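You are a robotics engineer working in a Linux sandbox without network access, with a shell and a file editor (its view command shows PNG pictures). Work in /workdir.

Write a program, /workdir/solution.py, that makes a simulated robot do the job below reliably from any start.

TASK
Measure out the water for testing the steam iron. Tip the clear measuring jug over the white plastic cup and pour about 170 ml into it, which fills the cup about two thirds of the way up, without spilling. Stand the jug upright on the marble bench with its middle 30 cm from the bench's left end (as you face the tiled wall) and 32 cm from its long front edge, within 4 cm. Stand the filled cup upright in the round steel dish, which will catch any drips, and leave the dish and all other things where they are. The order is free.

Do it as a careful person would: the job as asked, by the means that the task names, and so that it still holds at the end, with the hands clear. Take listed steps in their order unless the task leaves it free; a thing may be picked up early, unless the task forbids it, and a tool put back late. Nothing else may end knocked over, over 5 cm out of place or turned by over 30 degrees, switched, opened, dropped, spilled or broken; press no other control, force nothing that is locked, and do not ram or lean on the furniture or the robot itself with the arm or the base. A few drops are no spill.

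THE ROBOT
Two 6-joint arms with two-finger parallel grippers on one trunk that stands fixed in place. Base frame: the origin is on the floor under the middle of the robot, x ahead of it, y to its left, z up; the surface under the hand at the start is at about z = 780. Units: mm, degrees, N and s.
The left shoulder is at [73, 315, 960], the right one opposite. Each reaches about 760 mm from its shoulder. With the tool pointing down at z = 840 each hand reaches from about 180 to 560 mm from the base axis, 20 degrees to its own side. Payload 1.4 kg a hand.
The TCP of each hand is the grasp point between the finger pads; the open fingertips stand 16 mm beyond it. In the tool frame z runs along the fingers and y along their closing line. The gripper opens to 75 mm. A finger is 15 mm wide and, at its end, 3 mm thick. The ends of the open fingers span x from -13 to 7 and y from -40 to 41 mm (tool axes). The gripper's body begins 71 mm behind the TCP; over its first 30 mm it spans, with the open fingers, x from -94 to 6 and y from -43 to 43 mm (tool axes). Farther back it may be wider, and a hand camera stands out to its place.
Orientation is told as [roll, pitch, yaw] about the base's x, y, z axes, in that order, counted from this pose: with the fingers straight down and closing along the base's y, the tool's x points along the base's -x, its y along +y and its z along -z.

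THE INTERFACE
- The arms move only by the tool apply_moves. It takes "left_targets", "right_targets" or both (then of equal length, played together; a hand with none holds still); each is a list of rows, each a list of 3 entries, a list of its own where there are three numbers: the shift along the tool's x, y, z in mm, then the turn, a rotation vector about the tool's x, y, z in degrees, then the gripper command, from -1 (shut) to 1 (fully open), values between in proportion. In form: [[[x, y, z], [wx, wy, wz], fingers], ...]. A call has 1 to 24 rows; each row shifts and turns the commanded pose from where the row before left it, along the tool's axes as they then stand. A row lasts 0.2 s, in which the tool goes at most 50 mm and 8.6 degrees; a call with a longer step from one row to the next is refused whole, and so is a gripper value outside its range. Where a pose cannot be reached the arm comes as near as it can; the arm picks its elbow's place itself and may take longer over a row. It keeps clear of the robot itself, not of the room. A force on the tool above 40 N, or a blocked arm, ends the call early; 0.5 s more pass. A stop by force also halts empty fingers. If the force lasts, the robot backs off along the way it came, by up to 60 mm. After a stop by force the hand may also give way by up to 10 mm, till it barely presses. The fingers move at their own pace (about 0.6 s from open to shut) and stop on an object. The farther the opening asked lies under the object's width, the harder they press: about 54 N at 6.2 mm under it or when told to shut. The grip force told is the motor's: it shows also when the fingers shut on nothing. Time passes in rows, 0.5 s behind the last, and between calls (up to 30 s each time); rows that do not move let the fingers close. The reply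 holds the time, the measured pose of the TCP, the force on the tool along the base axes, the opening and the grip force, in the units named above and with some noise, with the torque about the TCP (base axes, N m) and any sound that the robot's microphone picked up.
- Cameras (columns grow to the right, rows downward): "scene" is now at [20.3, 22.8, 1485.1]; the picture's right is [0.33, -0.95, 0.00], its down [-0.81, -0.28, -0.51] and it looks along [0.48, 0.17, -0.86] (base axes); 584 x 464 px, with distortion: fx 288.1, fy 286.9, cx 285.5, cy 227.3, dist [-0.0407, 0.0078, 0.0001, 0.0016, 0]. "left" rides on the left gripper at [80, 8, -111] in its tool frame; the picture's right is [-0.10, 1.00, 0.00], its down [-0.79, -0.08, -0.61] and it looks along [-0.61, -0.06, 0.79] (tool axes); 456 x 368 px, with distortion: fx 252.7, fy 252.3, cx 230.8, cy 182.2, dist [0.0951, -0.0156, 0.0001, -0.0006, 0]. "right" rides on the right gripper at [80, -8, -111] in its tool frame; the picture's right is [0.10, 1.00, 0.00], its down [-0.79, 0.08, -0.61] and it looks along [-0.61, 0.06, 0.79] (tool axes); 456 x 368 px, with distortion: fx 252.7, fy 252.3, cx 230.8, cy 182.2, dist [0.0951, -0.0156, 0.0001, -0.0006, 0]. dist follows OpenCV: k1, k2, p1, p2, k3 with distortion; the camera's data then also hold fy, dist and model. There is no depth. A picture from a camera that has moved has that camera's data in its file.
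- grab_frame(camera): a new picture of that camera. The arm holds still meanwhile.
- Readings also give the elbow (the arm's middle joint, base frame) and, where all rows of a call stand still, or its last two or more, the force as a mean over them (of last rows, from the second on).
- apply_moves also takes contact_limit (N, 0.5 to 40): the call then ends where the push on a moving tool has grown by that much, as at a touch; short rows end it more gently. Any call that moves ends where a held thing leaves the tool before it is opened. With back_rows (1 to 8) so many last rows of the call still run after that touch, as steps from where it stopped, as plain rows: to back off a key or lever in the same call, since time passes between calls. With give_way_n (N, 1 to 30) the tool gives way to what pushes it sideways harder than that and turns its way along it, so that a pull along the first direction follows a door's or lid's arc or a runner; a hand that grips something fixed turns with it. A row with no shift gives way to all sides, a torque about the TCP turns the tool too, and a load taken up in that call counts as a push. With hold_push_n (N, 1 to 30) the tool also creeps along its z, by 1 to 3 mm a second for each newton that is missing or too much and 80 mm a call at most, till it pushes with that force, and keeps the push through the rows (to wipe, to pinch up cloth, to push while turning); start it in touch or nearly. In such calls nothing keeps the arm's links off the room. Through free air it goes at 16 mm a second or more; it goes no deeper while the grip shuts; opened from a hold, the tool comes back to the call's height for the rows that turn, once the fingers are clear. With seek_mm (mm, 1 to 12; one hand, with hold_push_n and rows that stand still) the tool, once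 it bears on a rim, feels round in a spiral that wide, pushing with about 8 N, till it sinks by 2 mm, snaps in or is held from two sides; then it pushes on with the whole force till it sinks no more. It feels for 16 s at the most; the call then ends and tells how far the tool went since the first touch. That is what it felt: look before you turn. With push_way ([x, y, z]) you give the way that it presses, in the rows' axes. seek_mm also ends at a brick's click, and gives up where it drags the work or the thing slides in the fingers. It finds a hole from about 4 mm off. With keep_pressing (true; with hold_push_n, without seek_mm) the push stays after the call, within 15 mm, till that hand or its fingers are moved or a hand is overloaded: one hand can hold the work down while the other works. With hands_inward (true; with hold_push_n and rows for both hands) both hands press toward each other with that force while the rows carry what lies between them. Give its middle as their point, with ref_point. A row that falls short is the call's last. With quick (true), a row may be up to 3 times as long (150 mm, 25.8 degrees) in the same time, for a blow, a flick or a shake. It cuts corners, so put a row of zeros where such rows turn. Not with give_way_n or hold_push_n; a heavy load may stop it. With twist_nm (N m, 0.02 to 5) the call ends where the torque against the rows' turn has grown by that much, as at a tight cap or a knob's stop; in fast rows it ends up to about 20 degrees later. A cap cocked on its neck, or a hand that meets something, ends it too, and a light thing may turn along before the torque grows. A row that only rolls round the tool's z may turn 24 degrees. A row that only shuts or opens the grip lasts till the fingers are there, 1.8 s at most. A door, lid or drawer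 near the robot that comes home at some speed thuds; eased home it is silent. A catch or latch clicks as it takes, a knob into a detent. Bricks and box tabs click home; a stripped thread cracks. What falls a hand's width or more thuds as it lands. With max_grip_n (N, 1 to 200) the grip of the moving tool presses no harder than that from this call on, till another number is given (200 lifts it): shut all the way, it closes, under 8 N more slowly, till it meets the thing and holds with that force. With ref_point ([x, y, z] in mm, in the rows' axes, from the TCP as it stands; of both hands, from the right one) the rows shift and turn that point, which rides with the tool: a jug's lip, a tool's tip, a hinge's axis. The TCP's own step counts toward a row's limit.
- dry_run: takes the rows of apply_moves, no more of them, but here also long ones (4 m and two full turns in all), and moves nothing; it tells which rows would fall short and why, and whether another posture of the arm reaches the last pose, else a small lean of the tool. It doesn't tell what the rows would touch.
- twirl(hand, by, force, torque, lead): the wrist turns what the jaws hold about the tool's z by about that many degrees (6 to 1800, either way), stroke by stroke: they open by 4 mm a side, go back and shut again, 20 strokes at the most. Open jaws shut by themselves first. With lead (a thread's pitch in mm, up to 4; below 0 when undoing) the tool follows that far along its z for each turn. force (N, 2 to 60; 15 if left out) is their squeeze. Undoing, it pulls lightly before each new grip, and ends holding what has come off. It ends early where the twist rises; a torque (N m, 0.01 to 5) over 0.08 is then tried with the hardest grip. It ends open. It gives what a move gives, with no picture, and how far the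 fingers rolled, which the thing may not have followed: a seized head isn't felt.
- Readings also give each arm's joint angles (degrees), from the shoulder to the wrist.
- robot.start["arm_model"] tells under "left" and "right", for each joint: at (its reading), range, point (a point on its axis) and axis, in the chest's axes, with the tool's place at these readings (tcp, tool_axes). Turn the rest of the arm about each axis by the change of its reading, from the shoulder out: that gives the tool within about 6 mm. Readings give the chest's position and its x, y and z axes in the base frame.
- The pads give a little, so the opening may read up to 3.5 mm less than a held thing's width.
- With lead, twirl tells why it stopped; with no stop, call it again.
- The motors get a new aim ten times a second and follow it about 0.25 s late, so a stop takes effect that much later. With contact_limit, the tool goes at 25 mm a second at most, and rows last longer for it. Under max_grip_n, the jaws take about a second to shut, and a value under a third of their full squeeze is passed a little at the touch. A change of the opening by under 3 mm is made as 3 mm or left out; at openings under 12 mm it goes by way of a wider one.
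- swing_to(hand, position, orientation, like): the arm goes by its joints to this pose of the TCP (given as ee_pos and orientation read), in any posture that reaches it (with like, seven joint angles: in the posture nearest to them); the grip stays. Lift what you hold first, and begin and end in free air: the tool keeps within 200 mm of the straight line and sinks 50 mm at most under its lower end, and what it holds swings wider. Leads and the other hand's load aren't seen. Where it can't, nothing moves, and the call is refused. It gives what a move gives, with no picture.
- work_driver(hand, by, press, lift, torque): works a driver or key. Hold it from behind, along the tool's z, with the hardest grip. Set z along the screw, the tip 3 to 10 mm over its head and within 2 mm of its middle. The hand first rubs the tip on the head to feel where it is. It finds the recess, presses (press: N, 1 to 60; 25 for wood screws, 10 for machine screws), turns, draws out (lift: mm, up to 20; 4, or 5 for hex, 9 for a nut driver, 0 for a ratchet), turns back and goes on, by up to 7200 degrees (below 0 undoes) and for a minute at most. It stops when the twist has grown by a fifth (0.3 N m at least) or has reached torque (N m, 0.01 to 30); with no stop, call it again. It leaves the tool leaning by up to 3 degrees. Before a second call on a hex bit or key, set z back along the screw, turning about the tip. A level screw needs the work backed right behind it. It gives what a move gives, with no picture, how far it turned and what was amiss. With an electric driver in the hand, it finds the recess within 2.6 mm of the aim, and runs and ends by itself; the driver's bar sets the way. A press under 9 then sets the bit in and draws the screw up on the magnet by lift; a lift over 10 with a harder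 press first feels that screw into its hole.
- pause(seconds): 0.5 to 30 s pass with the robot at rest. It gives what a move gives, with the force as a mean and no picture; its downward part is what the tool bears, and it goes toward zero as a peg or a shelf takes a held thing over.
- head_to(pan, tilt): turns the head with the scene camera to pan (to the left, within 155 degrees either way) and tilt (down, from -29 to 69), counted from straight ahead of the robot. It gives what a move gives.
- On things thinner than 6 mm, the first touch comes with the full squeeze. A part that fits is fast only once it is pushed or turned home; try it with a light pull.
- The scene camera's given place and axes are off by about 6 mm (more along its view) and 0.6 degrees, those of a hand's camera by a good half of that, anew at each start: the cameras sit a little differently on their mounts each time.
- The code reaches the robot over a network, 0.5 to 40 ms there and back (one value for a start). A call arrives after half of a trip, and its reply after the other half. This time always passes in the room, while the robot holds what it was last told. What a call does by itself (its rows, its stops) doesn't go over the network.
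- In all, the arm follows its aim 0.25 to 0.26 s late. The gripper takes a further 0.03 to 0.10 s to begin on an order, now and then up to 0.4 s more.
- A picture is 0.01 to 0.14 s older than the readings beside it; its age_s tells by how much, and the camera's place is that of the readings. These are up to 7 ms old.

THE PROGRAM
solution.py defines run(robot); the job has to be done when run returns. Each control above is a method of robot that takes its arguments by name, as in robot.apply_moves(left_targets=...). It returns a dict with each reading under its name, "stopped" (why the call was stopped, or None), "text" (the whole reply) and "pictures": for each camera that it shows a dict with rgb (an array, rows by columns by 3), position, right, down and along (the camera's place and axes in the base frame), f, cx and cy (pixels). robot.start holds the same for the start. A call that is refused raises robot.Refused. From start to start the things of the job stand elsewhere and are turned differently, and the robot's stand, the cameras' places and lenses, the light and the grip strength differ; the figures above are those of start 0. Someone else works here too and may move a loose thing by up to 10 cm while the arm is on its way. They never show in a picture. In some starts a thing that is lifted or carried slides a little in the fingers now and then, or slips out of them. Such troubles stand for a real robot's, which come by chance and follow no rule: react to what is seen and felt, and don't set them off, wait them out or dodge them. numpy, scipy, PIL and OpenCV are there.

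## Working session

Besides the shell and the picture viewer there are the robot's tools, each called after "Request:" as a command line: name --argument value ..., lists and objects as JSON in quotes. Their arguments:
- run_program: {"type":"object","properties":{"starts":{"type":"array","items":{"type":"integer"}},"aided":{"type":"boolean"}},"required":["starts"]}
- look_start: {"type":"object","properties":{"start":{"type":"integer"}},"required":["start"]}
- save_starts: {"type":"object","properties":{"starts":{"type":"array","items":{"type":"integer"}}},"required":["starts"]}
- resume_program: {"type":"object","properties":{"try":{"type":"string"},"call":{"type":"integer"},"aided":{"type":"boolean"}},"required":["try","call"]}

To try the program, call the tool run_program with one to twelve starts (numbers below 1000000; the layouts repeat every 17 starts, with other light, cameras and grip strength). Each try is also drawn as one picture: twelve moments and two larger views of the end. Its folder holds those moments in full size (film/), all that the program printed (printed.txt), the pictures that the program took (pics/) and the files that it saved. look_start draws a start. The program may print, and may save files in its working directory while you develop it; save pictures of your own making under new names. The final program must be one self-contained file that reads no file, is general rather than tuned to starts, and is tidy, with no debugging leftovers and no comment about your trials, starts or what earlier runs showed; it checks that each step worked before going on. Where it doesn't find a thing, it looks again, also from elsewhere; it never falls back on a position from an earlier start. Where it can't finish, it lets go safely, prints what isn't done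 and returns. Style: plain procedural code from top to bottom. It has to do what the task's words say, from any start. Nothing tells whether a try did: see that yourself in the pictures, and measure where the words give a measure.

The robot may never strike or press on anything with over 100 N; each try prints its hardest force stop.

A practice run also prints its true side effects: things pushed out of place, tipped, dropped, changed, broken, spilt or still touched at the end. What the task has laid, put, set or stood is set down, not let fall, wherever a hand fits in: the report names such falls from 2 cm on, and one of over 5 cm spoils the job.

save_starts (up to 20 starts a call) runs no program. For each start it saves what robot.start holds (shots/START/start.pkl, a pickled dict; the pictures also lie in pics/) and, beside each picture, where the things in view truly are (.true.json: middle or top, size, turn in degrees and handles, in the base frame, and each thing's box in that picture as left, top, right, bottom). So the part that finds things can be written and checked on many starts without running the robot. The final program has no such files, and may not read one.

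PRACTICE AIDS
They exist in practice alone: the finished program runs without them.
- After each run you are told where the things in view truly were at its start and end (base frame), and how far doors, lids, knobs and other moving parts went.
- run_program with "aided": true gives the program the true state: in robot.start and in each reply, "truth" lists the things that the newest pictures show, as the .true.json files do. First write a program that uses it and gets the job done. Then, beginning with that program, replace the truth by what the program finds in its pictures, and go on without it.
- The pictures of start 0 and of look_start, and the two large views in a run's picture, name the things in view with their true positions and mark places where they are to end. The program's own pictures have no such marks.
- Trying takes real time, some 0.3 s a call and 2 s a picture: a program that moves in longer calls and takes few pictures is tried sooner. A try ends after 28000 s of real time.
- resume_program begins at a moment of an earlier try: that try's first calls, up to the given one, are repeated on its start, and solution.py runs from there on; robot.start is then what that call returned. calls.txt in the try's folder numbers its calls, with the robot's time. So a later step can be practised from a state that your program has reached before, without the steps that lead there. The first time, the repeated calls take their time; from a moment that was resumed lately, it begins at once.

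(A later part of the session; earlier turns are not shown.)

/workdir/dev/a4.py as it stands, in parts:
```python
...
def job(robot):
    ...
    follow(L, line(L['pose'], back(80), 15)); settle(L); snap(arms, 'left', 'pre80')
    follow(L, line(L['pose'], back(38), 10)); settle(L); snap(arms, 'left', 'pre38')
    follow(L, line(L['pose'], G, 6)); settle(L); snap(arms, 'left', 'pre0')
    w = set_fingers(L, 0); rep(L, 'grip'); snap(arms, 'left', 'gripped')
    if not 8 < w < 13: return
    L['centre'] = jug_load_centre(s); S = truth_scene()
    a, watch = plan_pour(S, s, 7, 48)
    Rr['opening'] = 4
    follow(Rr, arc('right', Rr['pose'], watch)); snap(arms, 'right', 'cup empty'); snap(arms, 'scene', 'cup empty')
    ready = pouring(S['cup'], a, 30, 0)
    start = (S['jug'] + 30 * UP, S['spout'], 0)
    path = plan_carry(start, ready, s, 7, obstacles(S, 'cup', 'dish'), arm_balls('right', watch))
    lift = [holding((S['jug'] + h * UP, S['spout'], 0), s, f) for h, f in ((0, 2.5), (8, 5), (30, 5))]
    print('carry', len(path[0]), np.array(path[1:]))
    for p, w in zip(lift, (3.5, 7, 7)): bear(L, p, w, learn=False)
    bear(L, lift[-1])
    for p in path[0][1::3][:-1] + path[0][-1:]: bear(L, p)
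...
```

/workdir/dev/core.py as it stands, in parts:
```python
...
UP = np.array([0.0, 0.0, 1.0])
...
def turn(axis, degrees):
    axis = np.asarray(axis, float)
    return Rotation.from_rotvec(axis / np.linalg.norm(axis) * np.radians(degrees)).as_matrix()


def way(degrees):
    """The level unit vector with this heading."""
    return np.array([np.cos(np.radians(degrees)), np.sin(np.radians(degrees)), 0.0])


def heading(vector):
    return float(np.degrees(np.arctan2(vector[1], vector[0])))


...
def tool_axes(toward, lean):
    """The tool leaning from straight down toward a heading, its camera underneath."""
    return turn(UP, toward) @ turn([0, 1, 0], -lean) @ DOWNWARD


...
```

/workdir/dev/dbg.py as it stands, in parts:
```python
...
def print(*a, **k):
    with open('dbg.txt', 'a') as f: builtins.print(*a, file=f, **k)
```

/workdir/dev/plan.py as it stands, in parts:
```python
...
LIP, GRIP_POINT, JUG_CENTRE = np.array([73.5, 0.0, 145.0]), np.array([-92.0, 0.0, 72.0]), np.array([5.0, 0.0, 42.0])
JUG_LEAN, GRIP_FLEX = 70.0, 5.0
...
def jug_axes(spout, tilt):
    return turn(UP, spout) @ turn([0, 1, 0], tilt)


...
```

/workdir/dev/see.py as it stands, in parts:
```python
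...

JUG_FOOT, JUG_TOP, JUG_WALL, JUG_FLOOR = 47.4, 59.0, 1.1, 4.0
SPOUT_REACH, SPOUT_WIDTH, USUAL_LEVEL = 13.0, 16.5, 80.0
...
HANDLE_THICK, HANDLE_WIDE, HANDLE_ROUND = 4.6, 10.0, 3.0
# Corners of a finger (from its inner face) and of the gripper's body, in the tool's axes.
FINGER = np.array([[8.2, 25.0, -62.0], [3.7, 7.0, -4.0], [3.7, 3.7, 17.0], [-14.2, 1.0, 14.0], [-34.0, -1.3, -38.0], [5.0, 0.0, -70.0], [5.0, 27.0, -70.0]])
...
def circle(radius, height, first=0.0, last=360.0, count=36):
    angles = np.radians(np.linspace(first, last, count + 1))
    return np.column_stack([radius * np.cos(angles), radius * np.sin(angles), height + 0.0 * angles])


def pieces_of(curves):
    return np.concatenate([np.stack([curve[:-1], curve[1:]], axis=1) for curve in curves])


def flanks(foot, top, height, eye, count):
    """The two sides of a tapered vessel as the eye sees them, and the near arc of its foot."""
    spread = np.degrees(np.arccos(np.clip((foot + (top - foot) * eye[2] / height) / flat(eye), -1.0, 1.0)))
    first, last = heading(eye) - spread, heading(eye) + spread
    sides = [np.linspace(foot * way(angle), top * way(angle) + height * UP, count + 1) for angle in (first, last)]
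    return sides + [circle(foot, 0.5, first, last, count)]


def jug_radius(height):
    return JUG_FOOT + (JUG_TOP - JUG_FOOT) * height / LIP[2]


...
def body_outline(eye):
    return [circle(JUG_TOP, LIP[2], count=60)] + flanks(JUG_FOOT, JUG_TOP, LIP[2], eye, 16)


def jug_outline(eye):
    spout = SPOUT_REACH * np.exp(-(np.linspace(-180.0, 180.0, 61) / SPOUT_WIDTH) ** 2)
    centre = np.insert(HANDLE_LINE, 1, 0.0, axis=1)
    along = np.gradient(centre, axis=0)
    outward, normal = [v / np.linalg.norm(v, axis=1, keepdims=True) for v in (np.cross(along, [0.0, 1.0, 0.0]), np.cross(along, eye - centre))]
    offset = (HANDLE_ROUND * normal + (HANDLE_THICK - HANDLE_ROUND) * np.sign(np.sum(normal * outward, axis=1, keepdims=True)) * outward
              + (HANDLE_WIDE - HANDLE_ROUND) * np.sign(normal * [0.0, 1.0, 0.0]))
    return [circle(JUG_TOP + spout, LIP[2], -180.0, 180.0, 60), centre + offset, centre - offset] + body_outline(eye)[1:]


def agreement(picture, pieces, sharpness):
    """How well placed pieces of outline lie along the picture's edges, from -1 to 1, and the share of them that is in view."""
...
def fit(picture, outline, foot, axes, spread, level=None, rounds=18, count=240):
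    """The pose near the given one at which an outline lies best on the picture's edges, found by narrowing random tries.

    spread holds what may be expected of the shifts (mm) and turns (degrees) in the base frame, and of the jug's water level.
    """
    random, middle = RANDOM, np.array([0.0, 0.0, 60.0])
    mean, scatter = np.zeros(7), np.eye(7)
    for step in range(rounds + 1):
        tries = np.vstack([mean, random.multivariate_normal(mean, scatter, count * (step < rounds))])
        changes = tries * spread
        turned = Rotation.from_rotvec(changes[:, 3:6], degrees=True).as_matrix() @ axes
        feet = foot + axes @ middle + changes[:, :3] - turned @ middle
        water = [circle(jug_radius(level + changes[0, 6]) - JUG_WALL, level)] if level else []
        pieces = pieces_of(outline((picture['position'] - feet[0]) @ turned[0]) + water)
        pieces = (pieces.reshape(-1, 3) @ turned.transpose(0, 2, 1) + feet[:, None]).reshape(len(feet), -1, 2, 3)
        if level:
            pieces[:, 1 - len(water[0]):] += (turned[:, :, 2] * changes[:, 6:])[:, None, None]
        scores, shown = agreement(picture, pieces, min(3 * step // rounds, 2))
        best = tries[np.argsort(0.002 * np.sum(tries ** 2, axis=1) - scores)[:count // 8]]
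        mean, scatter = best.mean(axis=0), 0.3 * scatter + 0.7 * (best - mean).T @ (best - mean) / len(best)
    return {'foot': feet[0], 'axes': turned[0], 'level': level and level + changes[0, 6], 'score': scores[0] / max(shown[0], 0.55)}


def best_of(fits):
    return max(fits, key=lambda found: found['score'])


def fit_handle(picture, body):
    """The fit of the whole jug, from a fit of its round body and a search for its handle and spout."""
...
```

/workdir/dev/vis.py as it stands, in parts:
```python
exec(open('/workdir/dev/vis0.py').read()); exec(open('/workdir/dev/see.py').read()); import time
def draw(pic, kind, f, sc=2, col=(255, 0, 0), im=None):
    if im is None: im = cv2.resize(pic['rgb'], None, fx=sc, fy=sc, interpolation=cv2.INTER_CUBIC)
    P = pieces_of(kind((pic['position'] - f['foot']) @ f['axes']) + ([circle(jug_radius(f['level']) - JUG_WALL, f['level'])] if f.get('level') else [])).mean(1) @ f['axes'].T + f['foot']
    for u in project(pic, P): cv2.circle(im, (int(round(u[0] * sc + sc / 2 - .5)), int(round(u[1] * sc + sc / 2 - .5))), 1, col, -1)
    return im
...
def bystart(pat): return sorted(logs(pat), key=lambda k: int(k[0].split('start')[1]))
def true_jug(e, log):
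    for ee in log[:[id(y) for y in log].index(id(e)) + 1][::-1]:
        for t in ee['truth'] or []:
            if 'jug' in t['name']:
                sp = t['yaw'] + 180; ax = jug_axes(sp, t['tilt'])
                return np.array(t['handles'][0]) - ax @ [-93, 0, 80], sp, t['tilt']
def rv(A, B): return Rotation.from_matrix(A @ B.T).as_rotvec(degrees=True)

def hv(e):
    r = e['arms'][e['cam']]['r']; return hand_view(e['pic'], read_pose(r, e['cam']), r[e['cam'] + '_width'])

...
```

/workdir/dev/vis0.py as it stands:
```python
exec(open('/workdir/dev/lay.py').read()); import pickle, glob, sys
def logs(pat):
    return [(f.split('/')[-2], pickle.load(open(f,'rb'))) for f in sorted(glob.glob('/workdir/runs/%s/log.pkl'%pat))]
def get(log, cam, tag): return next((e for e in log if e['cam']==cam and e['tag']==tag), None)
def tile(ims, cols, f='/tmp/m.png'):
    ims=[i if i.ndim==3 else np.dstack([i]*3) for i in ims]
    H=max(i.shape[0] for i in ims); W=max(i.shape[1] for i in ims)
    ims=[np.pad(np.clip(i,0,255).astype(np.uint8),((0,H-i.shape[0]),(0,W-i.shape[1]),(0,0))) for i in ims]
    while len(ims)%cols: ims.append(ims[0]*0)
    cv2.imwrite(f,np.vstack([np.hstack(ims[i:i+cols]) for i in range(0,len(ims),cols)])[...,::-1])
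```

View /tmp/m.png

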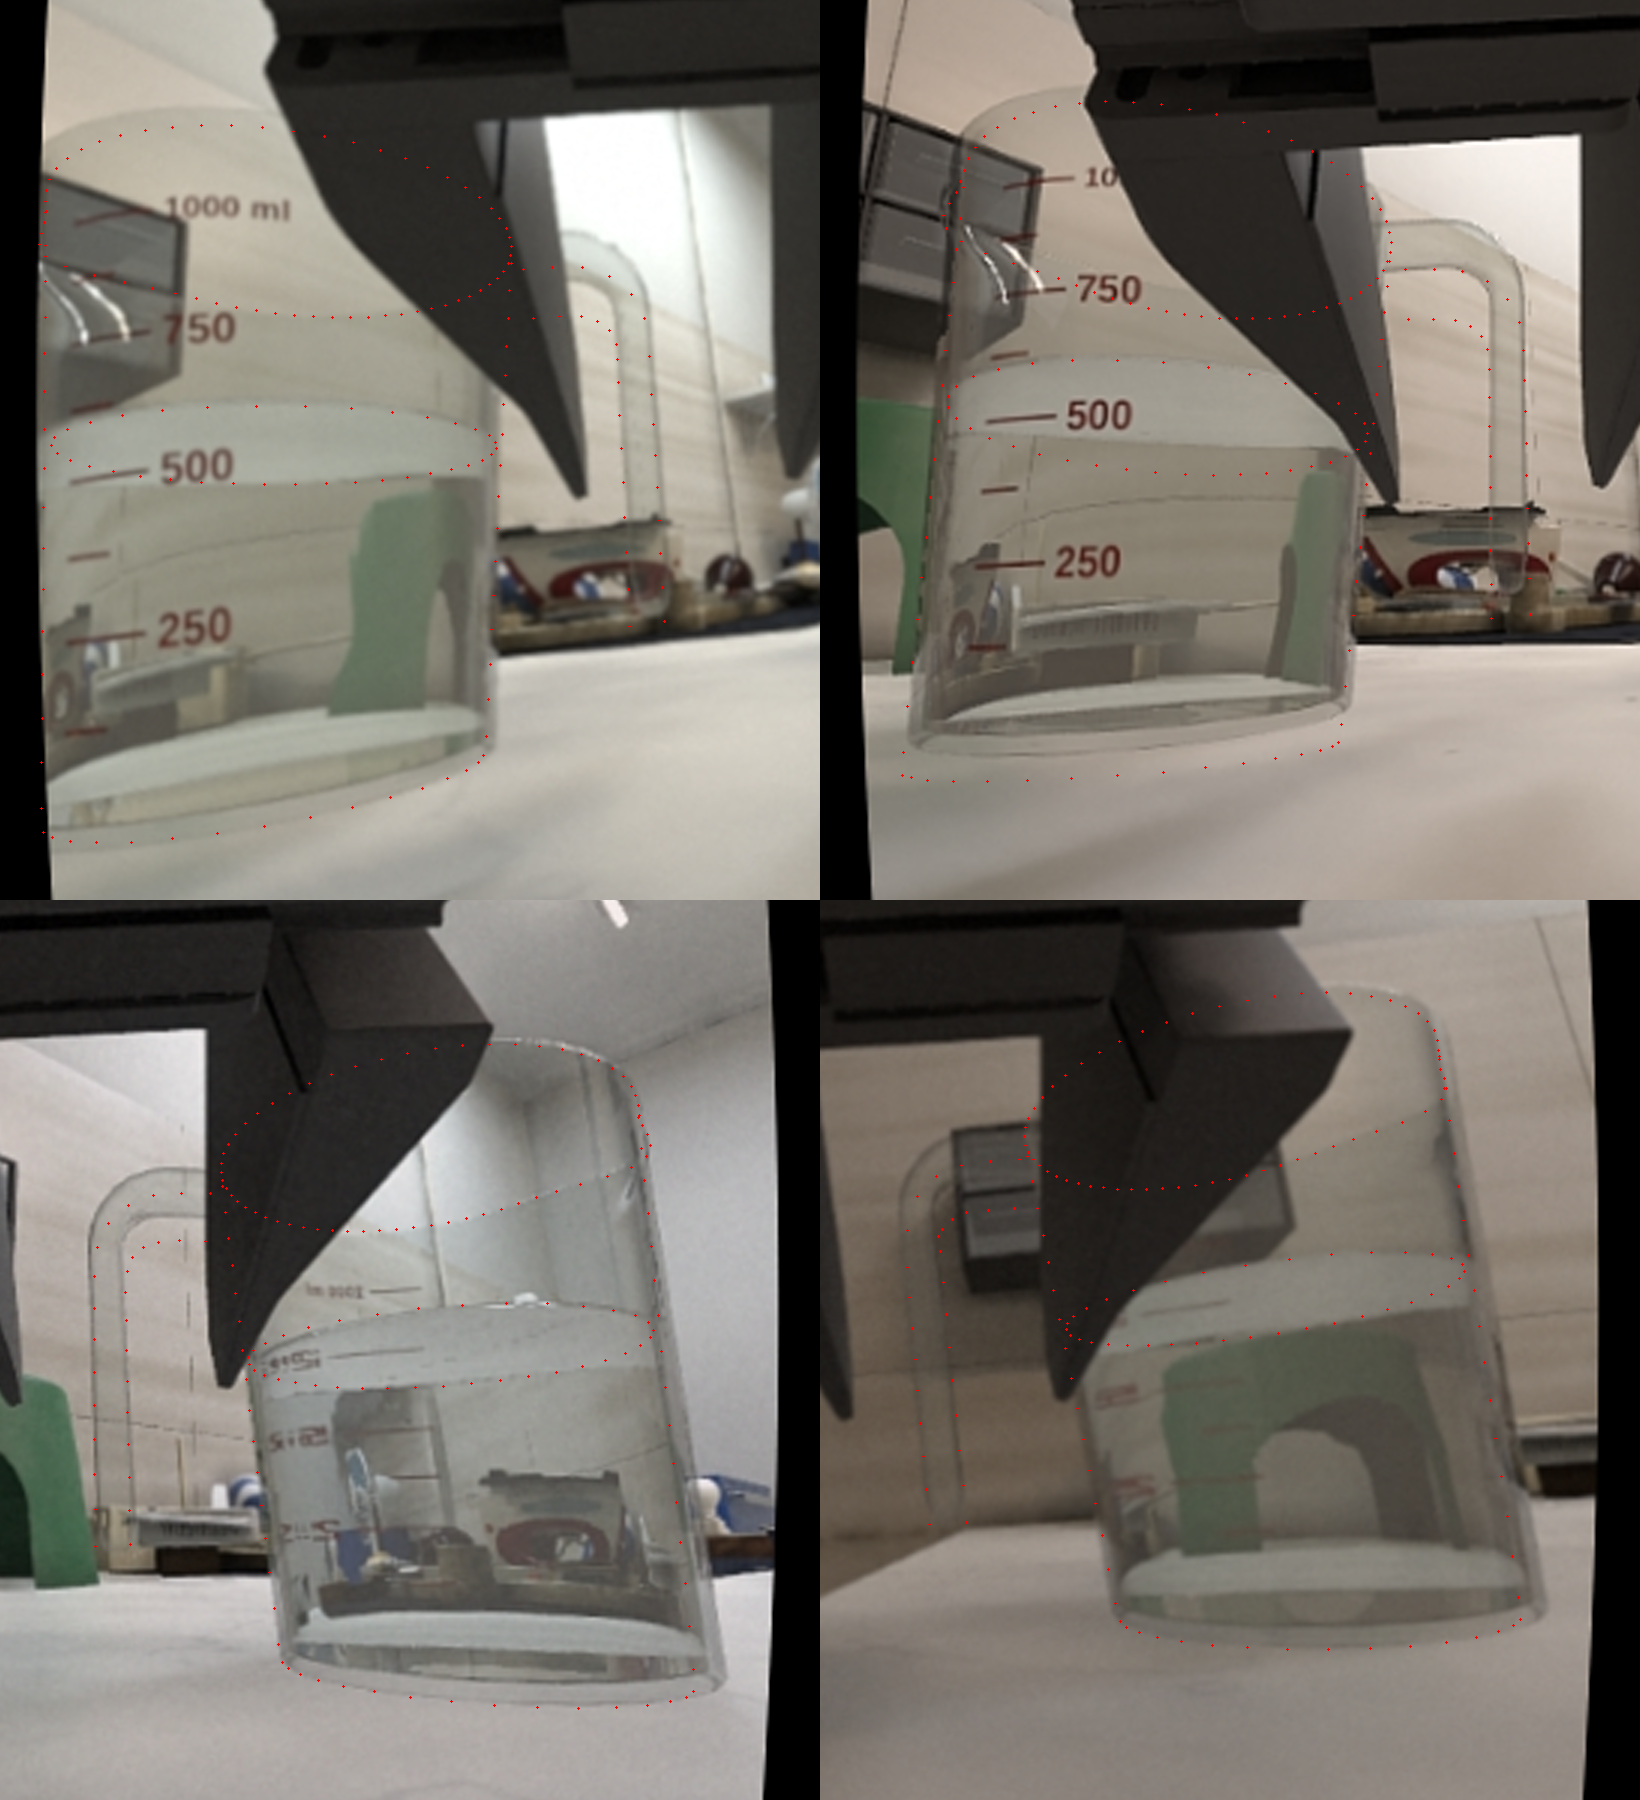

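```bash
cd /workdir; python3 - <<'EOF'
s=open('dev/see.py').read()
s=s.replace("""        water = [circle(jug_radius(level + changes[0, 6]) - JUG_WALL, level)] if level else []
        pieces = pieces_of(outline((picture['position'] - feet[0]) @ turned[0]) + water)
""","""        eye = (picture['position'] - feet[0]) @ turned[0]
        water = water_outline(eye, level) if level else []
        pieces = pieces_of(outline(eye) + water)
""")
s=s.replace("""def jug_outline(eye):""","""def water_outline(eye, level):
    \"\"\"The edge of the water in the upright jug; from below, the water itself bends the far half out of place.\"\"\"
    half = 180.0 if eye[2] > level else 72.0
    return [circle(jug_radius(level) - JUG_WALL, level, heading(eye) - half, heading(eye) + half, int(half / 5.0))]


def jug_outline(eye):""")
open('dev/see.py','w').write(s)
s=open('dev/vis.py').read()
s=s.replace("([circle(jug_radius(f['level']) - JUG_WALL, f['level'])] if f.get('level') else [])","(water_outline((pic['position'] - f['foot']) @ f['axes'], f['level']) if f.get('level') else [])")
open('dev/vis.py','w').write(s)
EOF
cat > dev/shape2.py <<'EOF'
exec(open('/workdir/dev/vis.py').read())
SH=dict(r0=49.,r1=59.,wall=1.5,A=13.,W=16.5,ht=131.,hx=-93.,hr=17.,ex=-92.,ez=28.,a=4.6,b=10.,zf=4.,rf=47.)
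def setshape(S):
    global JUG_FOOT,JUG_TOP,JUG_WALL,SPOUT_REACH,SPOUT_WIDTH,HANDLE_LINE,HANDLE_THICK,HANDLE_WIDE
    JUG_FOOT,JUG_TOP,JUG_WALL,SPOUT_REACH,SPOUT_WIDTH,HANDLE_THICK,HANDLE_WIDE=[S[k] for k in ('r0','r1','wall','A','W','a','b')]
    k=np.radians([0,22,45,68])
    HANDLE_LINE=np.vstack([[[-60,S['ht']],[(-60+S['hx']+S['hr'])/2,S['ht']]],np.column_stack([S['hx']+S['hr']-S['hr']*np.sin(k),S['ht']-S['hr']+S['hr']*np.cos(k)]),np.linspace([S['hx'],S['ht']-S['hr']],[S['ex'],S['ez']],10)])
def ol(eye):
    c=jug_outline(eye)
    if eye[2]<80: c=c+[circle(SH['rf'],SH['zf'],heading(eye)-70,heading(eye)+70,12)]
    return c+[np.linspace([SH['ex']-3,0,SH['ez']-2],[SH['ex']+3,0,SH['ez']-2],3)+[0,np.sign(eye[1])*SH['b']*(1 if eye[2]>25 else -1)*.8,0]]
setshape(SH); items=[]
for k,log in bystart('03[34]*'):
    e=get(log,'left','over'); p=hv(e); foot,sp,_=true_jug(e,log)
    f=fit_handle(p,fit(p,body_outline,foot,np.eye(3),[13,13,10,3,3,0,5],82.,21,400)); items.append(dict(k=k,tag='over',p=p,f=f,foot=foot,A=jug_axes(sp,0)))
    for tag in ('pre80','pre38'):
        p=hv(get(log,'left',tag)); items.append(dict(k=k,tag=tag,p=p,f=dict(foot=foot,axes=jug_axes(heading(f['axes'][:,0]),0),level=f['level']),foot=foot,A=jug_axes(sp,0)))
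def sc(it,sh):
    f=it['f']; eye=(it['p']['position']-f['foot'])@f['axes']
    return agreement(it['p'],(pieces_of(ol(eye)+water_outline(eye,f['level']))@f['axes'].T+f['foot'])[None],sh)[0][0]
for rnd in range(6):
    for it in items:
        c=[fit(it['p'],ol,it['f']['foot'],it['f']['axes'],[3,3,3,1.5,1.5,2,1.5],it['f']['level'],15,300)]
        if rnd in (0,2,4) and it['tag']!='over': c+=[fit(it['p'],ol,it['foot']+8*UP,it['A'],[10,10,10,3,3,3,1.5],it['f']['level'],24,600)]
        it['f']=best_of(c)
    for sweep in range(2):
        for k in SH:
            vals=SH[k]+np.linspace(-1,1,13)*(6 if rnd<3 else 1.5)*(0.4 if k in('r0','r1','wall','rf','a') else 1); s=[]
            for v in vals: SH[k]=v; setshape(SH); s.append(sum(sc(it,1 if rnd<2 else 2) for it in items))
            SH[k]=float(vals[np.argmax(s)]); setshape(SH)
    print({k:round(v,1) for k,v in SH.items()},np.mean([it['f']['score'] for it in items]),flush=True)
ims=[]
for it in items:
    g,A=it['f'],it['A']; print(it['k'],it['tag'],'%.2f'%g['score'],(g['foot']+g['axes']@GRIP_POINT-it['foot']-A@GRIP_POINT)@A,rv(g['axes'],A)@A,'%.1f'%g['level'])
    if it['tag']=='pre80' and it['k'][-2:] in ('17','23','18','25'):
        im=draw(it['p'],ol,g,3)[::-1,::-1]; x0=0 if it['k'][-2:] in('17','18') else 1368-820; ims.append(im[150:1050,x0:x0+820])
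tile(ims,2)
EOF
python3 dev/shape2.py
```

```text
{'r0': 47.8, 'r1': 59.0, 'wall': 1.5, 'A': 13.0, 'W': 16.5, 'ht': 131.0, 'hx': -94.0, 'hr': 18.0, 'ex': -92.0, 'ez': 32.0, 'a': 4.6, 'b': 10.0, 'zf': 4.0, 'rf': 46.6} 0.5179319
{'r0': 47.8, 'r1': 58.6, 'wall': 1.5, 'A': 13.0, 'W': 17.5, 'ht': 131.0, 'hx': -94.0, 'hr': 18.0, 'ex': -92.0, 'ez': 32.0, 'a': 4.6, 'b': 10.0, 'zf': 4.0, 'rf': 45.8} 0.5375384
{'r0': 47.8, 'r1': 58.6, 'wall': 1.5, 'A': 13.0, 'W': 17.5, 'ht': 131.0, 'hx': -94.0, 'hr': 18.0, 'ex': -92.0, 'ez': 32.0, 'a': 4.6, 'b': 10.0, 'zf': 4.0, 'rf': 45.8} 0.54238194
{'r0': 47.9, 'r1': 58.6, 'wall': 1.7, 'A': 12.5, 'W': 17.8, 'ht': 131.0, 'hx': -94.2, 'hr': 18.0, 'ex': -91.5, 'ez': 32.0, 'a': 4.7, 'b': 10.0, 'zf': 4.0, 'rf': 45.8} 0.5425708
{'r0': 48.0, 'r1': 58.6, 'wall': 1.8, 'A': 12.2, 'W': 17.8, 'ht': 131.2, 'hx': -94.2, 'hr': 18.2, 'ex': -91.5, 'ez': 31.8, 'a': 4.8, 'b': 10.0, 'zf': 4.0, 'rf': 45.7} 0.54979056
{'r0': 48.1, 'r1': 58.6, 'wall': 1.9, 'A': 12.0, 'W': 17.8, 'ht': 131.5, 'hx': -94.2, 'hr': 18.5, 'ex': -91.5, 'ez': 31.8, 'a': 4.8, 'b': 10.0, 'zf': 4.0, 'rf': 45.7} 0.552508
034_start17 over 0.59 [ -2.  -12.4   8.2] [-3.8  1.4  1.8] 82.8
034_start17 pre80 0.65 [ 7.5 16.5 10.3] [-2.5  0.9 -3.3] 80.2
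034_start17 pre38 0.58 [ 2.9 11.8  9.3] [-2.8  1.5 -2.4] 81.5
034_start18 over 0.66 [  8.8 -17.9  12. ] [-4.3 -3.3  1.9] 82.5
034_start18 pre80 0.59 [-5.7 12.8 18.1] [-2.2 -3.6 -3.3] 80.1
034_start18 pre38 0.54 [-7.1  8.3 17.2] [-2.8 -3.6 -2.6] 81.0
034_start19 over 0.70 [ 0.1 -3.9  1.3] [-1.4 -0.2  0.4] 83.2
034_start19 pre80 0.63 [-0.9 -8.9 -1.7] [-1.7 -1.7  3.2] 80.1
034_start19 pre38 0.58 [-1.3 -3.8 -1.2] [-0.3 -1.3  3.2] 81.1
034_start20 over 0.59 [10.6 -8.2  8.6] [-3.1 -2.5  2.4] 81.9
034_start20 pre80 0.58 [ 2.4 13.5  6.1] [-1.8 -4.  -2. ] 82.3
034_start20 pre38 0.50 [ 0.4 11.6 10.3] [-1.3 -2.6 -1.2] 81.4
034_start21 over 0.52 [ 6.1 -4.3  5.9] [-0.7  0.1  2.6] 82.4
034_start21 pre80 0.46 [2.  5.6 4.4] [-1.1  2.6  1.7] 80.9
034_start21 pre38 0.42 [-0.7  3.5  4. ] [-1.   2.1 -1. ] 80.5
033_start22 over 0.59 [-1.5 -0.5  8. ] [-1.2  0.9 -0.1] 82.6
033_start22 pre80 0.54 [-1.4 -0.4  4.3] [-0.6 -0.2  3.4] 80.8
033_start22 pre38 0.42 [-0.7 -7.2  4.2] [-1.4 -0.8  2. ] 81.9
034_start23 over 0.53 [-2.   7.4 16. ] [ 0.4  3.3 -3.1] 82.2
034_start23 pre80 0.56 [  0.1 -10.8   4.1] [0.4 5.4 2.6] 81.4
034_start23 pre38 0.53 [ 1.2 -7.6  4.9] [0.2 5.  1.8] 81.4
034_start24 over 0.58 [ 0.9 -7.4 11.8] [-1.9  2.   2.3] 82.1
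034_start24 pre80 0.52 [ 1.3 14.6  9.7] [-1.6  3.5 -2.6] 81.0
034_start24 pre38 0.40 [-0.1 10.2  9. ] [-0.9  2.9 -2. ] 80.0
034_start25 over 0.58 [ 3.  11.2 12.2] [ 2.7  0.6 -3.8] 83.5
034_start25 pre80 0.56 [-1.6 -9.4 13.9] [2.3 0.8 1. ] 80.5
034_start25 pre38 0.55 [-1.1 -5.  12.5] [ 2.9  1.4 -0.7] 80.2
```

View /tmp/m.png

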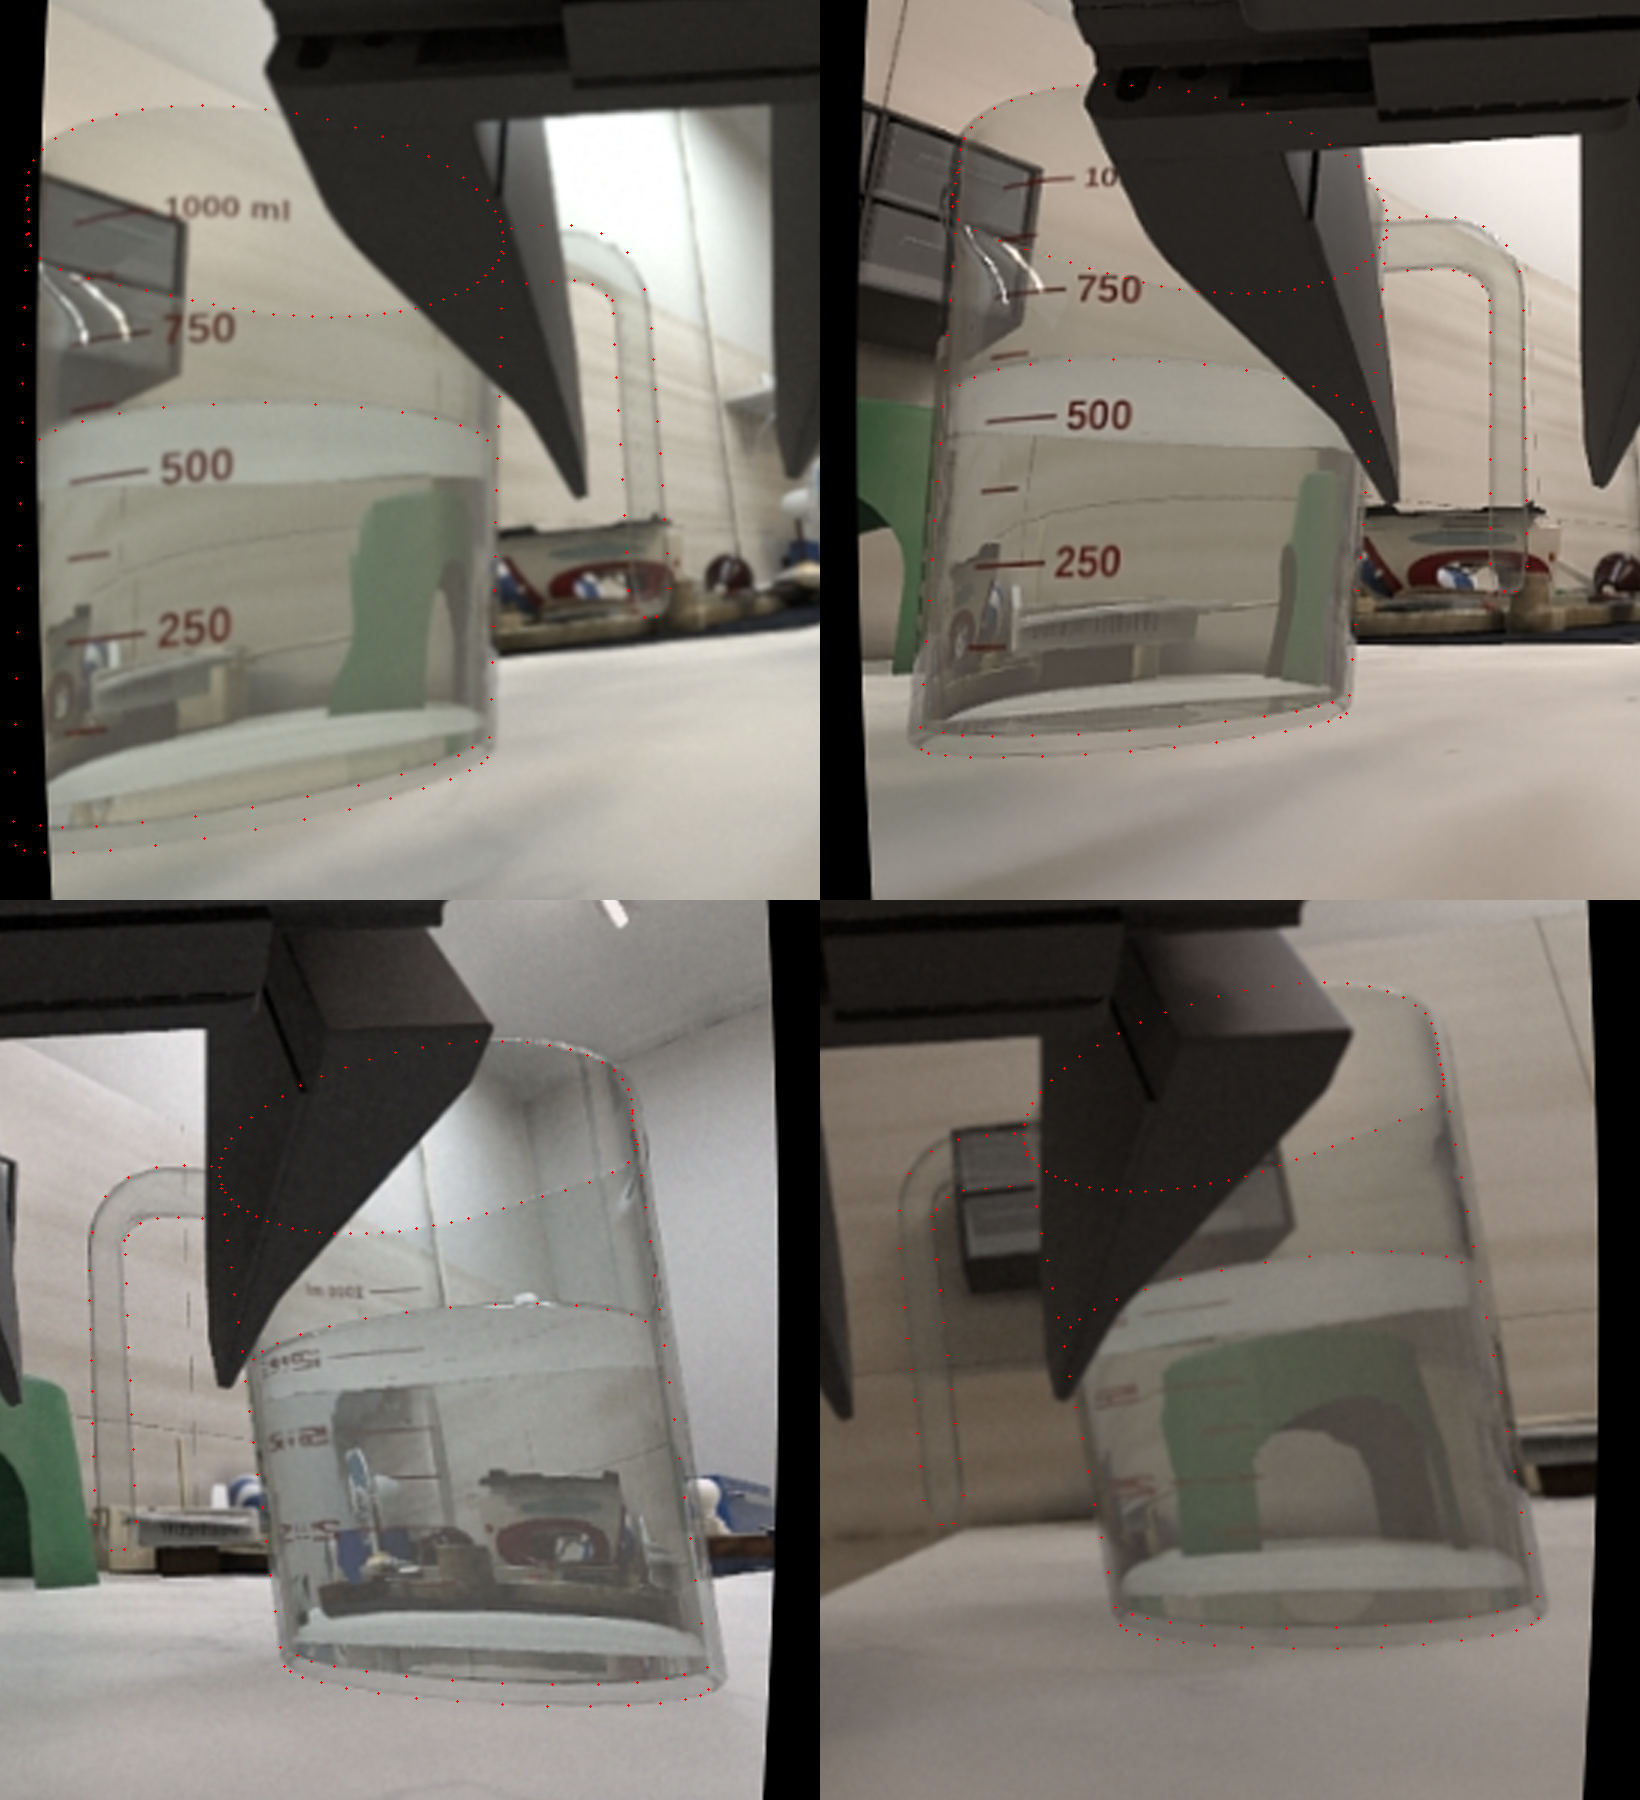

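```bash
cd /workdir; python3 - <<'EOF'
s=open('dev/shape2.py').read()
s=s.replace("SH=dict(r0=49.,r1=59.,wall=1.5,A=13.,W=16.5,ht=131.,hx=-93.,hr=17.,ex=-92.,ez=28.,a=4.6,b=10.,zf=4.,rf=47.)","SH=dict(r0=49.5,r1=60.,wall=2.5,A=12.,W=18,ht=131.5,hx=-94.5,hr=18.5,ex=-91.5,ez=32.,a=4.8,b=10.,zf=4.,rf=46.5,rim=59.,f=48.5)")
s=s.replace("""    c=jug_outline(eye)
    if eye[2]<80: c=c+[circle(SH['rf'],SH['zf'],heading(eye)-70,heading(eye)+70,12)]""","""    c=jug_outline(eye)
    c[0]=circle(SH['rim']+SPOUT_REACH * np.exp(-(np.linspace(-180.0, 180.0, 61) / SPOUT_WIDTH) ** 2),145,-180,180,60)
    c[-1]=c[-1]*[SH['f']/SH['r0'],SH['f']/SH['r0'],1]
    if eye[2]<80: c=c+[circle(SH['rf'],SH['zf'],heading(eye)-70,heading(eye)+70,12)]+flanks(JUG_FOOT-JUG_WALL,JUG_TOP-JUG_WALL,145,eye,10)[:2]""")
s=s.replace("k in('r0','r1','wall','rf','a')","k in('r0','r1','wall','rf','a','rim','f')")
open('dev/shape2.py','w').write(s)
EOF
python3 dev/shape2.py
```

```text
{'r0': 48.3, 'r1': 58.8, 'wall': 1.3, 'A': 12.0, 'W': 17.0, 'ht': 131.5, 'hx': -94.5, 'hr': 17.5, 'ex': -91.5, 'ez': 32.0, 'a': 4.4, 'b': 10.0, 'zf': 4.0, 'rf': 45.7, 'rim': 59.0, 'f': 48.1} 0.52408546
{'r0': 47.9, 'r1': 58.0, 'wall': 0.9, 'A': 12.0, 'W': 16.0, 'ht': 131.5, 'hx': -94.5, 'hr': 17.5, 'ex': -91.5, 'ez': 32.0, 'a': 4.4, 'b': 10.0, 'zf': 4.0, 'rf': 45.3, 'rim': 59.0, 'f': 47.3} 0.5198487
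{'r0': 47.9, 'r1': 58.0, 'wall': 0.9, 'A': 12.0, 'W': 16.0, 'ht': 131.5, 'hx': -94.5, 'hr': 17.5, 'ex': -91.5, 'ez': 32.0, 'a': 4.8, 'b': 10.0, 'zf': 4.0, 'rf': 45.3, 'rim': 59.0, 'f': 47.3} 0.5186562
{'r0': 48.0, 'r1': 58.1, 'wall': 1.0, 'A': 12.0, 'W': 16.0, 'ht': 131.8, 'hx': -94.5, 'hr': 18.0, 'ex': -91.5, 'ez': 32.0, 'a': 4.8, 'b': 10.0, 'zf': 4.0, 'rf': 45.2, 'rim': 59.0, 'f': 47.3} 0.52675813
{'r0': 48.2, 'r1': 58.1, 'wall': 1.1, 'A': 12.0, 'W': 16.0, 'ht': 131.8, 'hx': -94.5, 'hr': 18.0, 'ex': -91.5, 'ez': 32.0, 'a': 4.8, 'b': 10.0, 'zf': 4.0, 'rf': 45.1, 'rim': 59.0, 'f': 47.3} 0.52868307
{'r0': 48.3, 'r1': 58.2, 'wall': 1.3, 'A': 12.0, 'W': 16.0, 'ht': 131.8, 'hx': -94.5, 'hr': 18.0, 'ex': -91.5, 'ez': 32.0, 'a': 4.8, 'b': 10.0, 'zf': 4.0, 'rf': 45.1, 'rim': 59.0, 'f': 47.3} 0.529532
034_start17 over 0.57 [  0.2 -15.9   7.4] [-4.6  1.8  2.7] 81.4
034_start17 pre80 0.50 [ 7.3 11.3  9.9] [-4.2  0.7 -3.8] 82.9
034_start17 pre38 0.52 [ 3.  11.4  9. ] [-2.8  1.4 -2.3] 81.6
034_start18 over 0.64 [  9.  -17.7  11.6] [-4.  -3.1  1.7] 83.1
034_start18 pre80 0.57 [-5.5 10.5 18.3] [-2.7 -3.5 -2. ] 80.3
034_start18 pre38 0.49 [-7.1  7.  17.3] [-3.2 -3.6 -2.2] 81.4
034_start19 over 0.69 [ 0.2 -4.3  1.2] [-1.5  0.1  0.8] 83.4
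034_start19 pre80 0.61 [-0.8 -7.8 -2. ] [-1.8 -1.7  2.4] 80.0
034_start19 pre38 0.57 [-1.  -2.9 -1.2] [ 0.3 -1.2  2.7] 81.5
034_start20 over 0.57 [11.  -8.6  8. ] [-3.2 -2.3  2.1] 81.8
034_start20 pre80 0.56 [ 2.7 12.2  5.8] [-2.  -4.1 -1.4] 82.4
034_start20 pre38 0.46 [ 0.9 15.3  9.5] [ 1.9 -2.6 -2.4] 79.1
034_start21 over 0.49 [ 5.6 -4.9  4.9] [-0.5  0.2  2.5] 82.1
034_start21 pre80 0.46 [2.2 6.1 4. ] [-0.8  2.5  2. ] 80.8
034_start21 pre38 0.39 [-0.5  2.5  3.7] [-1.6  2.1 -0.9] 81.5
033_start22 over 0.59 [-1.7 -1.   7. ] [-1.   1.  -0.2] 83.0
033_start22 pre80 0.52 [-1.3 -0.1  4.3] [-0.9 -0.2  3.2] 81.0
033_start22 pre38 0.40 [-0.7 -8.3  4.1] [-1.6 -0.8  2.2] 82.1
034_start23 over 0.50 [-3.2  8.9 14.5] [ 1.1  3.6 -2.4] 80.8
034_start23 pre80 0.53 [  0.1 -11.    3.4] [0.3 5.1 3.1] 81.6
034_start23 pre38 0.53 [ 1.4 -6.2  5. ] [0.2 5.2 0.9] 81.3
034_start24 over 0.57 [ 0.5 -7.7 10.4] [-1.4  1.6  2.2] 82.2
034_start24 pre80 0.53 [ 1.6 13.9  9.5] [-1.9  3.5 -2.4] 81.3
034_start24 pre38 0.39 [-0.   9.1  9. ] [-1.2  2.9 -1.6] 80.6
034_start25 over 0.57 [ 3.1 11.2 11.7] [ 2.5  0.8 -3.7] 84.0
034_start25 pre80 0.54 [ -1.5 -11.4  13.1] [1.5 0.5 1.3] 79.5
034_start25 pre38 0.54 [-1.2 -4.2 12.4] [ 3.1  1.4 -0.8] 80.2
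```

```bash
cd /workdir; python3 - <<'EOF'
s=open('dev/see.py').read()
i=s.index('JUG_FOOT, JUG_TOP'); j=s.index('# Corners of a finger')
s=s[:i]+'''JUG_FOOT, JUG_TOP, JUG_WALL, JUG_FLOOR = 48.1, 58.7, 1.8, 4.0
SPOUT_REACH, SPOUT_WIDTH, USUAL_LEVEL = 12.0, 17.5, 80.0
HANDLE_LINE = np.vstack([[[-60.0, 131.5], [-68.0, 131.5], [-75.7, 131.5], [-82.6, 130.2], [-88.8, 126.1], [-92.9, 119.9]],
                         np.linspace([-94.2, 113.0], [-91.5, 32.0], 10)])
HANDLE_THICK, HANDLE_WIDE, HANDLE_ROUND = 4.8, 10.0, 3.0
RANDOM = np.random.default_rng(0)
'''+s[j:]
s=s.replace('''    return [circle(JUG_TOP + spout, LIP[2], -180.0, 180.0, 60), centre + offset, centre - offset] + body_outline(eye)[1:]''',
'''    floor = [circle(JUG_FOOT - 2.4, JUG_FLOOR, heading(eye) - 70.0, heading(eye) + 70.0, 12)] if eye[2] < USUAL_LEVEL else []
    return [circle(JUG_TOP + spout, LIP[2], -180.0, 180.0, 60), centre + offset, centre - offset] + body_outline(eye)[1:] + floor''')
open('dev/see.py','w').write(s)
EOF
cat > /tmp/b.py <<'EOF'
exec(open('/workdir/dev/vis.py').read())
ims=[]
def true_cup(e,log):
    for ee in log[:[id(y) for y in log].index(id(e)) + 1][::-1]:
        for t in ee['truth'] or []:
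            if 'cup' in t['name']: return np.array(t['centre'])-50*UP
for k,log in bystart('03[349]*'):
    e=get(log,'right','cup empty')
    if not e: continue
    p=hv(e); C=true_cup(e,log)
    c=best_of([fit(p,cup_outline,C,np.eye(3),[13,13,10,3,3,0,0],None,21,400) for _ in range(2)])
    print(k,'cup %.2f'%c['score'],c['foot']+100*c['axes'][:,2]-C-100*UP,rv(c['axes'],np.eye(3)))
    mouth=c['foot']+100*c['axes'][:,2]
    for tag in ('ready','near'):
        e=get(log,'right',tag); p=hv(e); foot,sp,tl=true_jug(e,log); A=jug_axes(sp,tl)
        P,R=e['arms']['left']['pose']; s=1 if (R[:,2]@way(sp+90))<0 else -1
        A0=R@tool_axes(-90*s,JUG_LEAN).T@turn([0,1,0],5); F0=P-A0@GRIP_POINT
        gs=[fit(p,jug_outline,F0,A0,[13,13,13,3.5,3.5,4,0],None,24,600) for _ in range(3)]; g=best_of(gs)
        Z=turn(UP,sp); rel=(g['foot']+g['axes']@LIP-mouth)@c['axes']@Z; tr=(foot+A@LIP-C-100*UP)@Z
        print('   ',tag,s,['%.2f'%x['score'] for x in gs],'lip',rel,'err',rel-tr,'rot',rv(c['axes'].T@g['axes'],A)@Z,'plan err',(F0+A0@LIP-C-100*UP)@Z-tr)
    im=draw(p,cup_outline,c,2); im=draw(p,jug_outline,g,2,im=im); ims.append(im[::-1,::-1][200:])
tile(ims[:6],2)
EOF
python3 /tmp/b.py
```

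```text
034_start17 cup 0.74 [-3.3  3.6 -1.4] [-0.6  1.2  0. ]
    ready 1 ['0.45', '0.42', '0.46'] lip [-22.5   8.7  69.4] err [  1.8 -10.2   3.8] rot [ 1.9 -0.7 -5.3] plan err [ -9.4 -14.4 -10.5]
    near 1 ['0.50', '0.50', '0.50'] lip [ 0.3  1.5 38.9] err [  1.4 -10.8   2. ] rot [ 1.5 -0.3 -6. ] plan err [-12.7 -10.5 -12. ]
039_start17 cup 0.74 [-2.7  3.  -0.2] [-0.5  1.2  0. ]
    ready 1 ['0.53', '0.52', '0.53'] lip [-21.2   4.2  61.5] err [-0.2 -3.4 -1. ] rot [ 0.6 -0.4 -3.7] plan err [-12.7  -3.8  -7.5]
    near 1 ['0.52', '0.52', '0.52'] lip [ 1.6 -9.9 41.3] err [  2.  -10.3   1.3] rot [-0.7  0.5 -5.5] plan err [-13.6   1.2 -15. ]
034_start19 cup 0.75 [-3.1 10.5  1.3] [1.1 1.2 0. ]
    ready -1 ['0.46', '0.45', '0.45'] lip [-33.2 -22.6  15.3] err [-1.1 16.5  3.2] rot [-8.9 -1.5  3.6] plan err [ 1.9 20.2  7.3]
    near -1 ['0.47', '0.47', '0.47'] lip [-3.7 -6.5  3.8] err [ 3.9 14.   0. ] rot [-5.8  0.6  2.3] plan err [ 0.6 17.2  2.5]
039_start19 cup 0.75 [-3.1  9.8  0.4] [1.  1.2 0. ]
    ready -1 ['0.40', '0.40', '0.40'] lip [-32.    3.3  50.2] err [ 2.3  7.7 -3. ] rot [-0.9  1.8  0.3] plan err [0.3 2.8 1.9]
    near -1 ['0.44', '0.44', '0.45'] lip [-16.3  -3.1  18. ] err [-1.2  1.6 -2.7] rot [-1.9  0.9 -2. ] plan err [1.1 4.  4.3]
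034_start21 cup 0.84 [ 1.2 -5.4 -2.7] [-2.4  1.5  0. ]
    ready 1 ['0.58', '0.58', '0.58'] lip [-29.8   5.6  57.8] err [ 2.3 -8.  -0.6] rot [ 3.  -0.9 -2. ] plan err [ -1.8 -12.4  -3.3]
    near 1 ['0.54', '0.54', '0.54'] lip [-11.    3.   27.7] err [ 0.5 -5.2 -4.1] rot [ 1.1 -0.7 -3.1] plan err [-2.5 -7.9 -6.8]
033_start22 cup 0.72 [-0.3  3.5  1.2] [-0.9 -0.4  0. ]
    ready 1 ['0.47', '0.47', '0.47'] lip [-34.7   1.   43.8] err [  1.  -10.8   3.9] rot [ 7.8 -1.7 -5.9] plan err [  1.8 -10.3  15. ]
    near 1 ['0.44', '0.44', '0.44'] lip [-16.3   1.7  10.9] err [  0.8 -12.2   2.2] rot [ 6.7 -2.5 -8.5] plan err [  3.1 -13.   16.3]
034_start23 cup 0.81 [ 3.1 -3.3 -2.2] [-2.4  0.6  0. ]
    ready -1 ['0.41', '0.41', '0.41'] lip [-28.3  -8.3  62.3] err [ 2.5  3.8 -4.5] rot [-1.2  1.7  4.3] plan err [ -3.2  11.5 -11.8]
    near -1 ['0.43', '0.43', '0.43'] lip [-7.1 -6.9 33.8] err [ 2.   4.7 -4.4] rot [-1.8  1.8  4.5] plan err [ -4.9  11.3 -13.1]
034_start24 cup 0.81 [-2.6  0.  -2.8] [-0.8  2.2  0. ]
    ready 1 ['0.58', '0.58', '0.57'] lip [-24.3   3.7  55.3] err [  1.  -13.8   0.1] rot [ 1.   0.3 -4.3] plan err [ -8.7 -15.7  -0.2]
    near 1 ['0.52', '0.52', '0.52'] lip [-8.4 11.1 20.9] err [-1.9 -1.6 -5.9] rot [1.7 1.1 0.2] plan err [ -7.5 -12.2  -1.8]
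034_start25 cup 0.80 [ 5.2  3.1 11.8] [1.7 0.4 0. ]
    ready -1 ['0.40', '0.40', '0.40'] lip [-32.4 -21.8  20.4] err [-0.4  8.  -6.6] rot [-4.   2.7  0.4] plan err [ 0.4 21.3 -5.4]
    near -1 ['0.39', '0.39', '0.39'] lip [-10.1 -16.5  24.3] err [ 3.2  2.4 -1.7] rot [-0.8  2.  -2.3] plan err [-0.6 17.8 -1. ]
```

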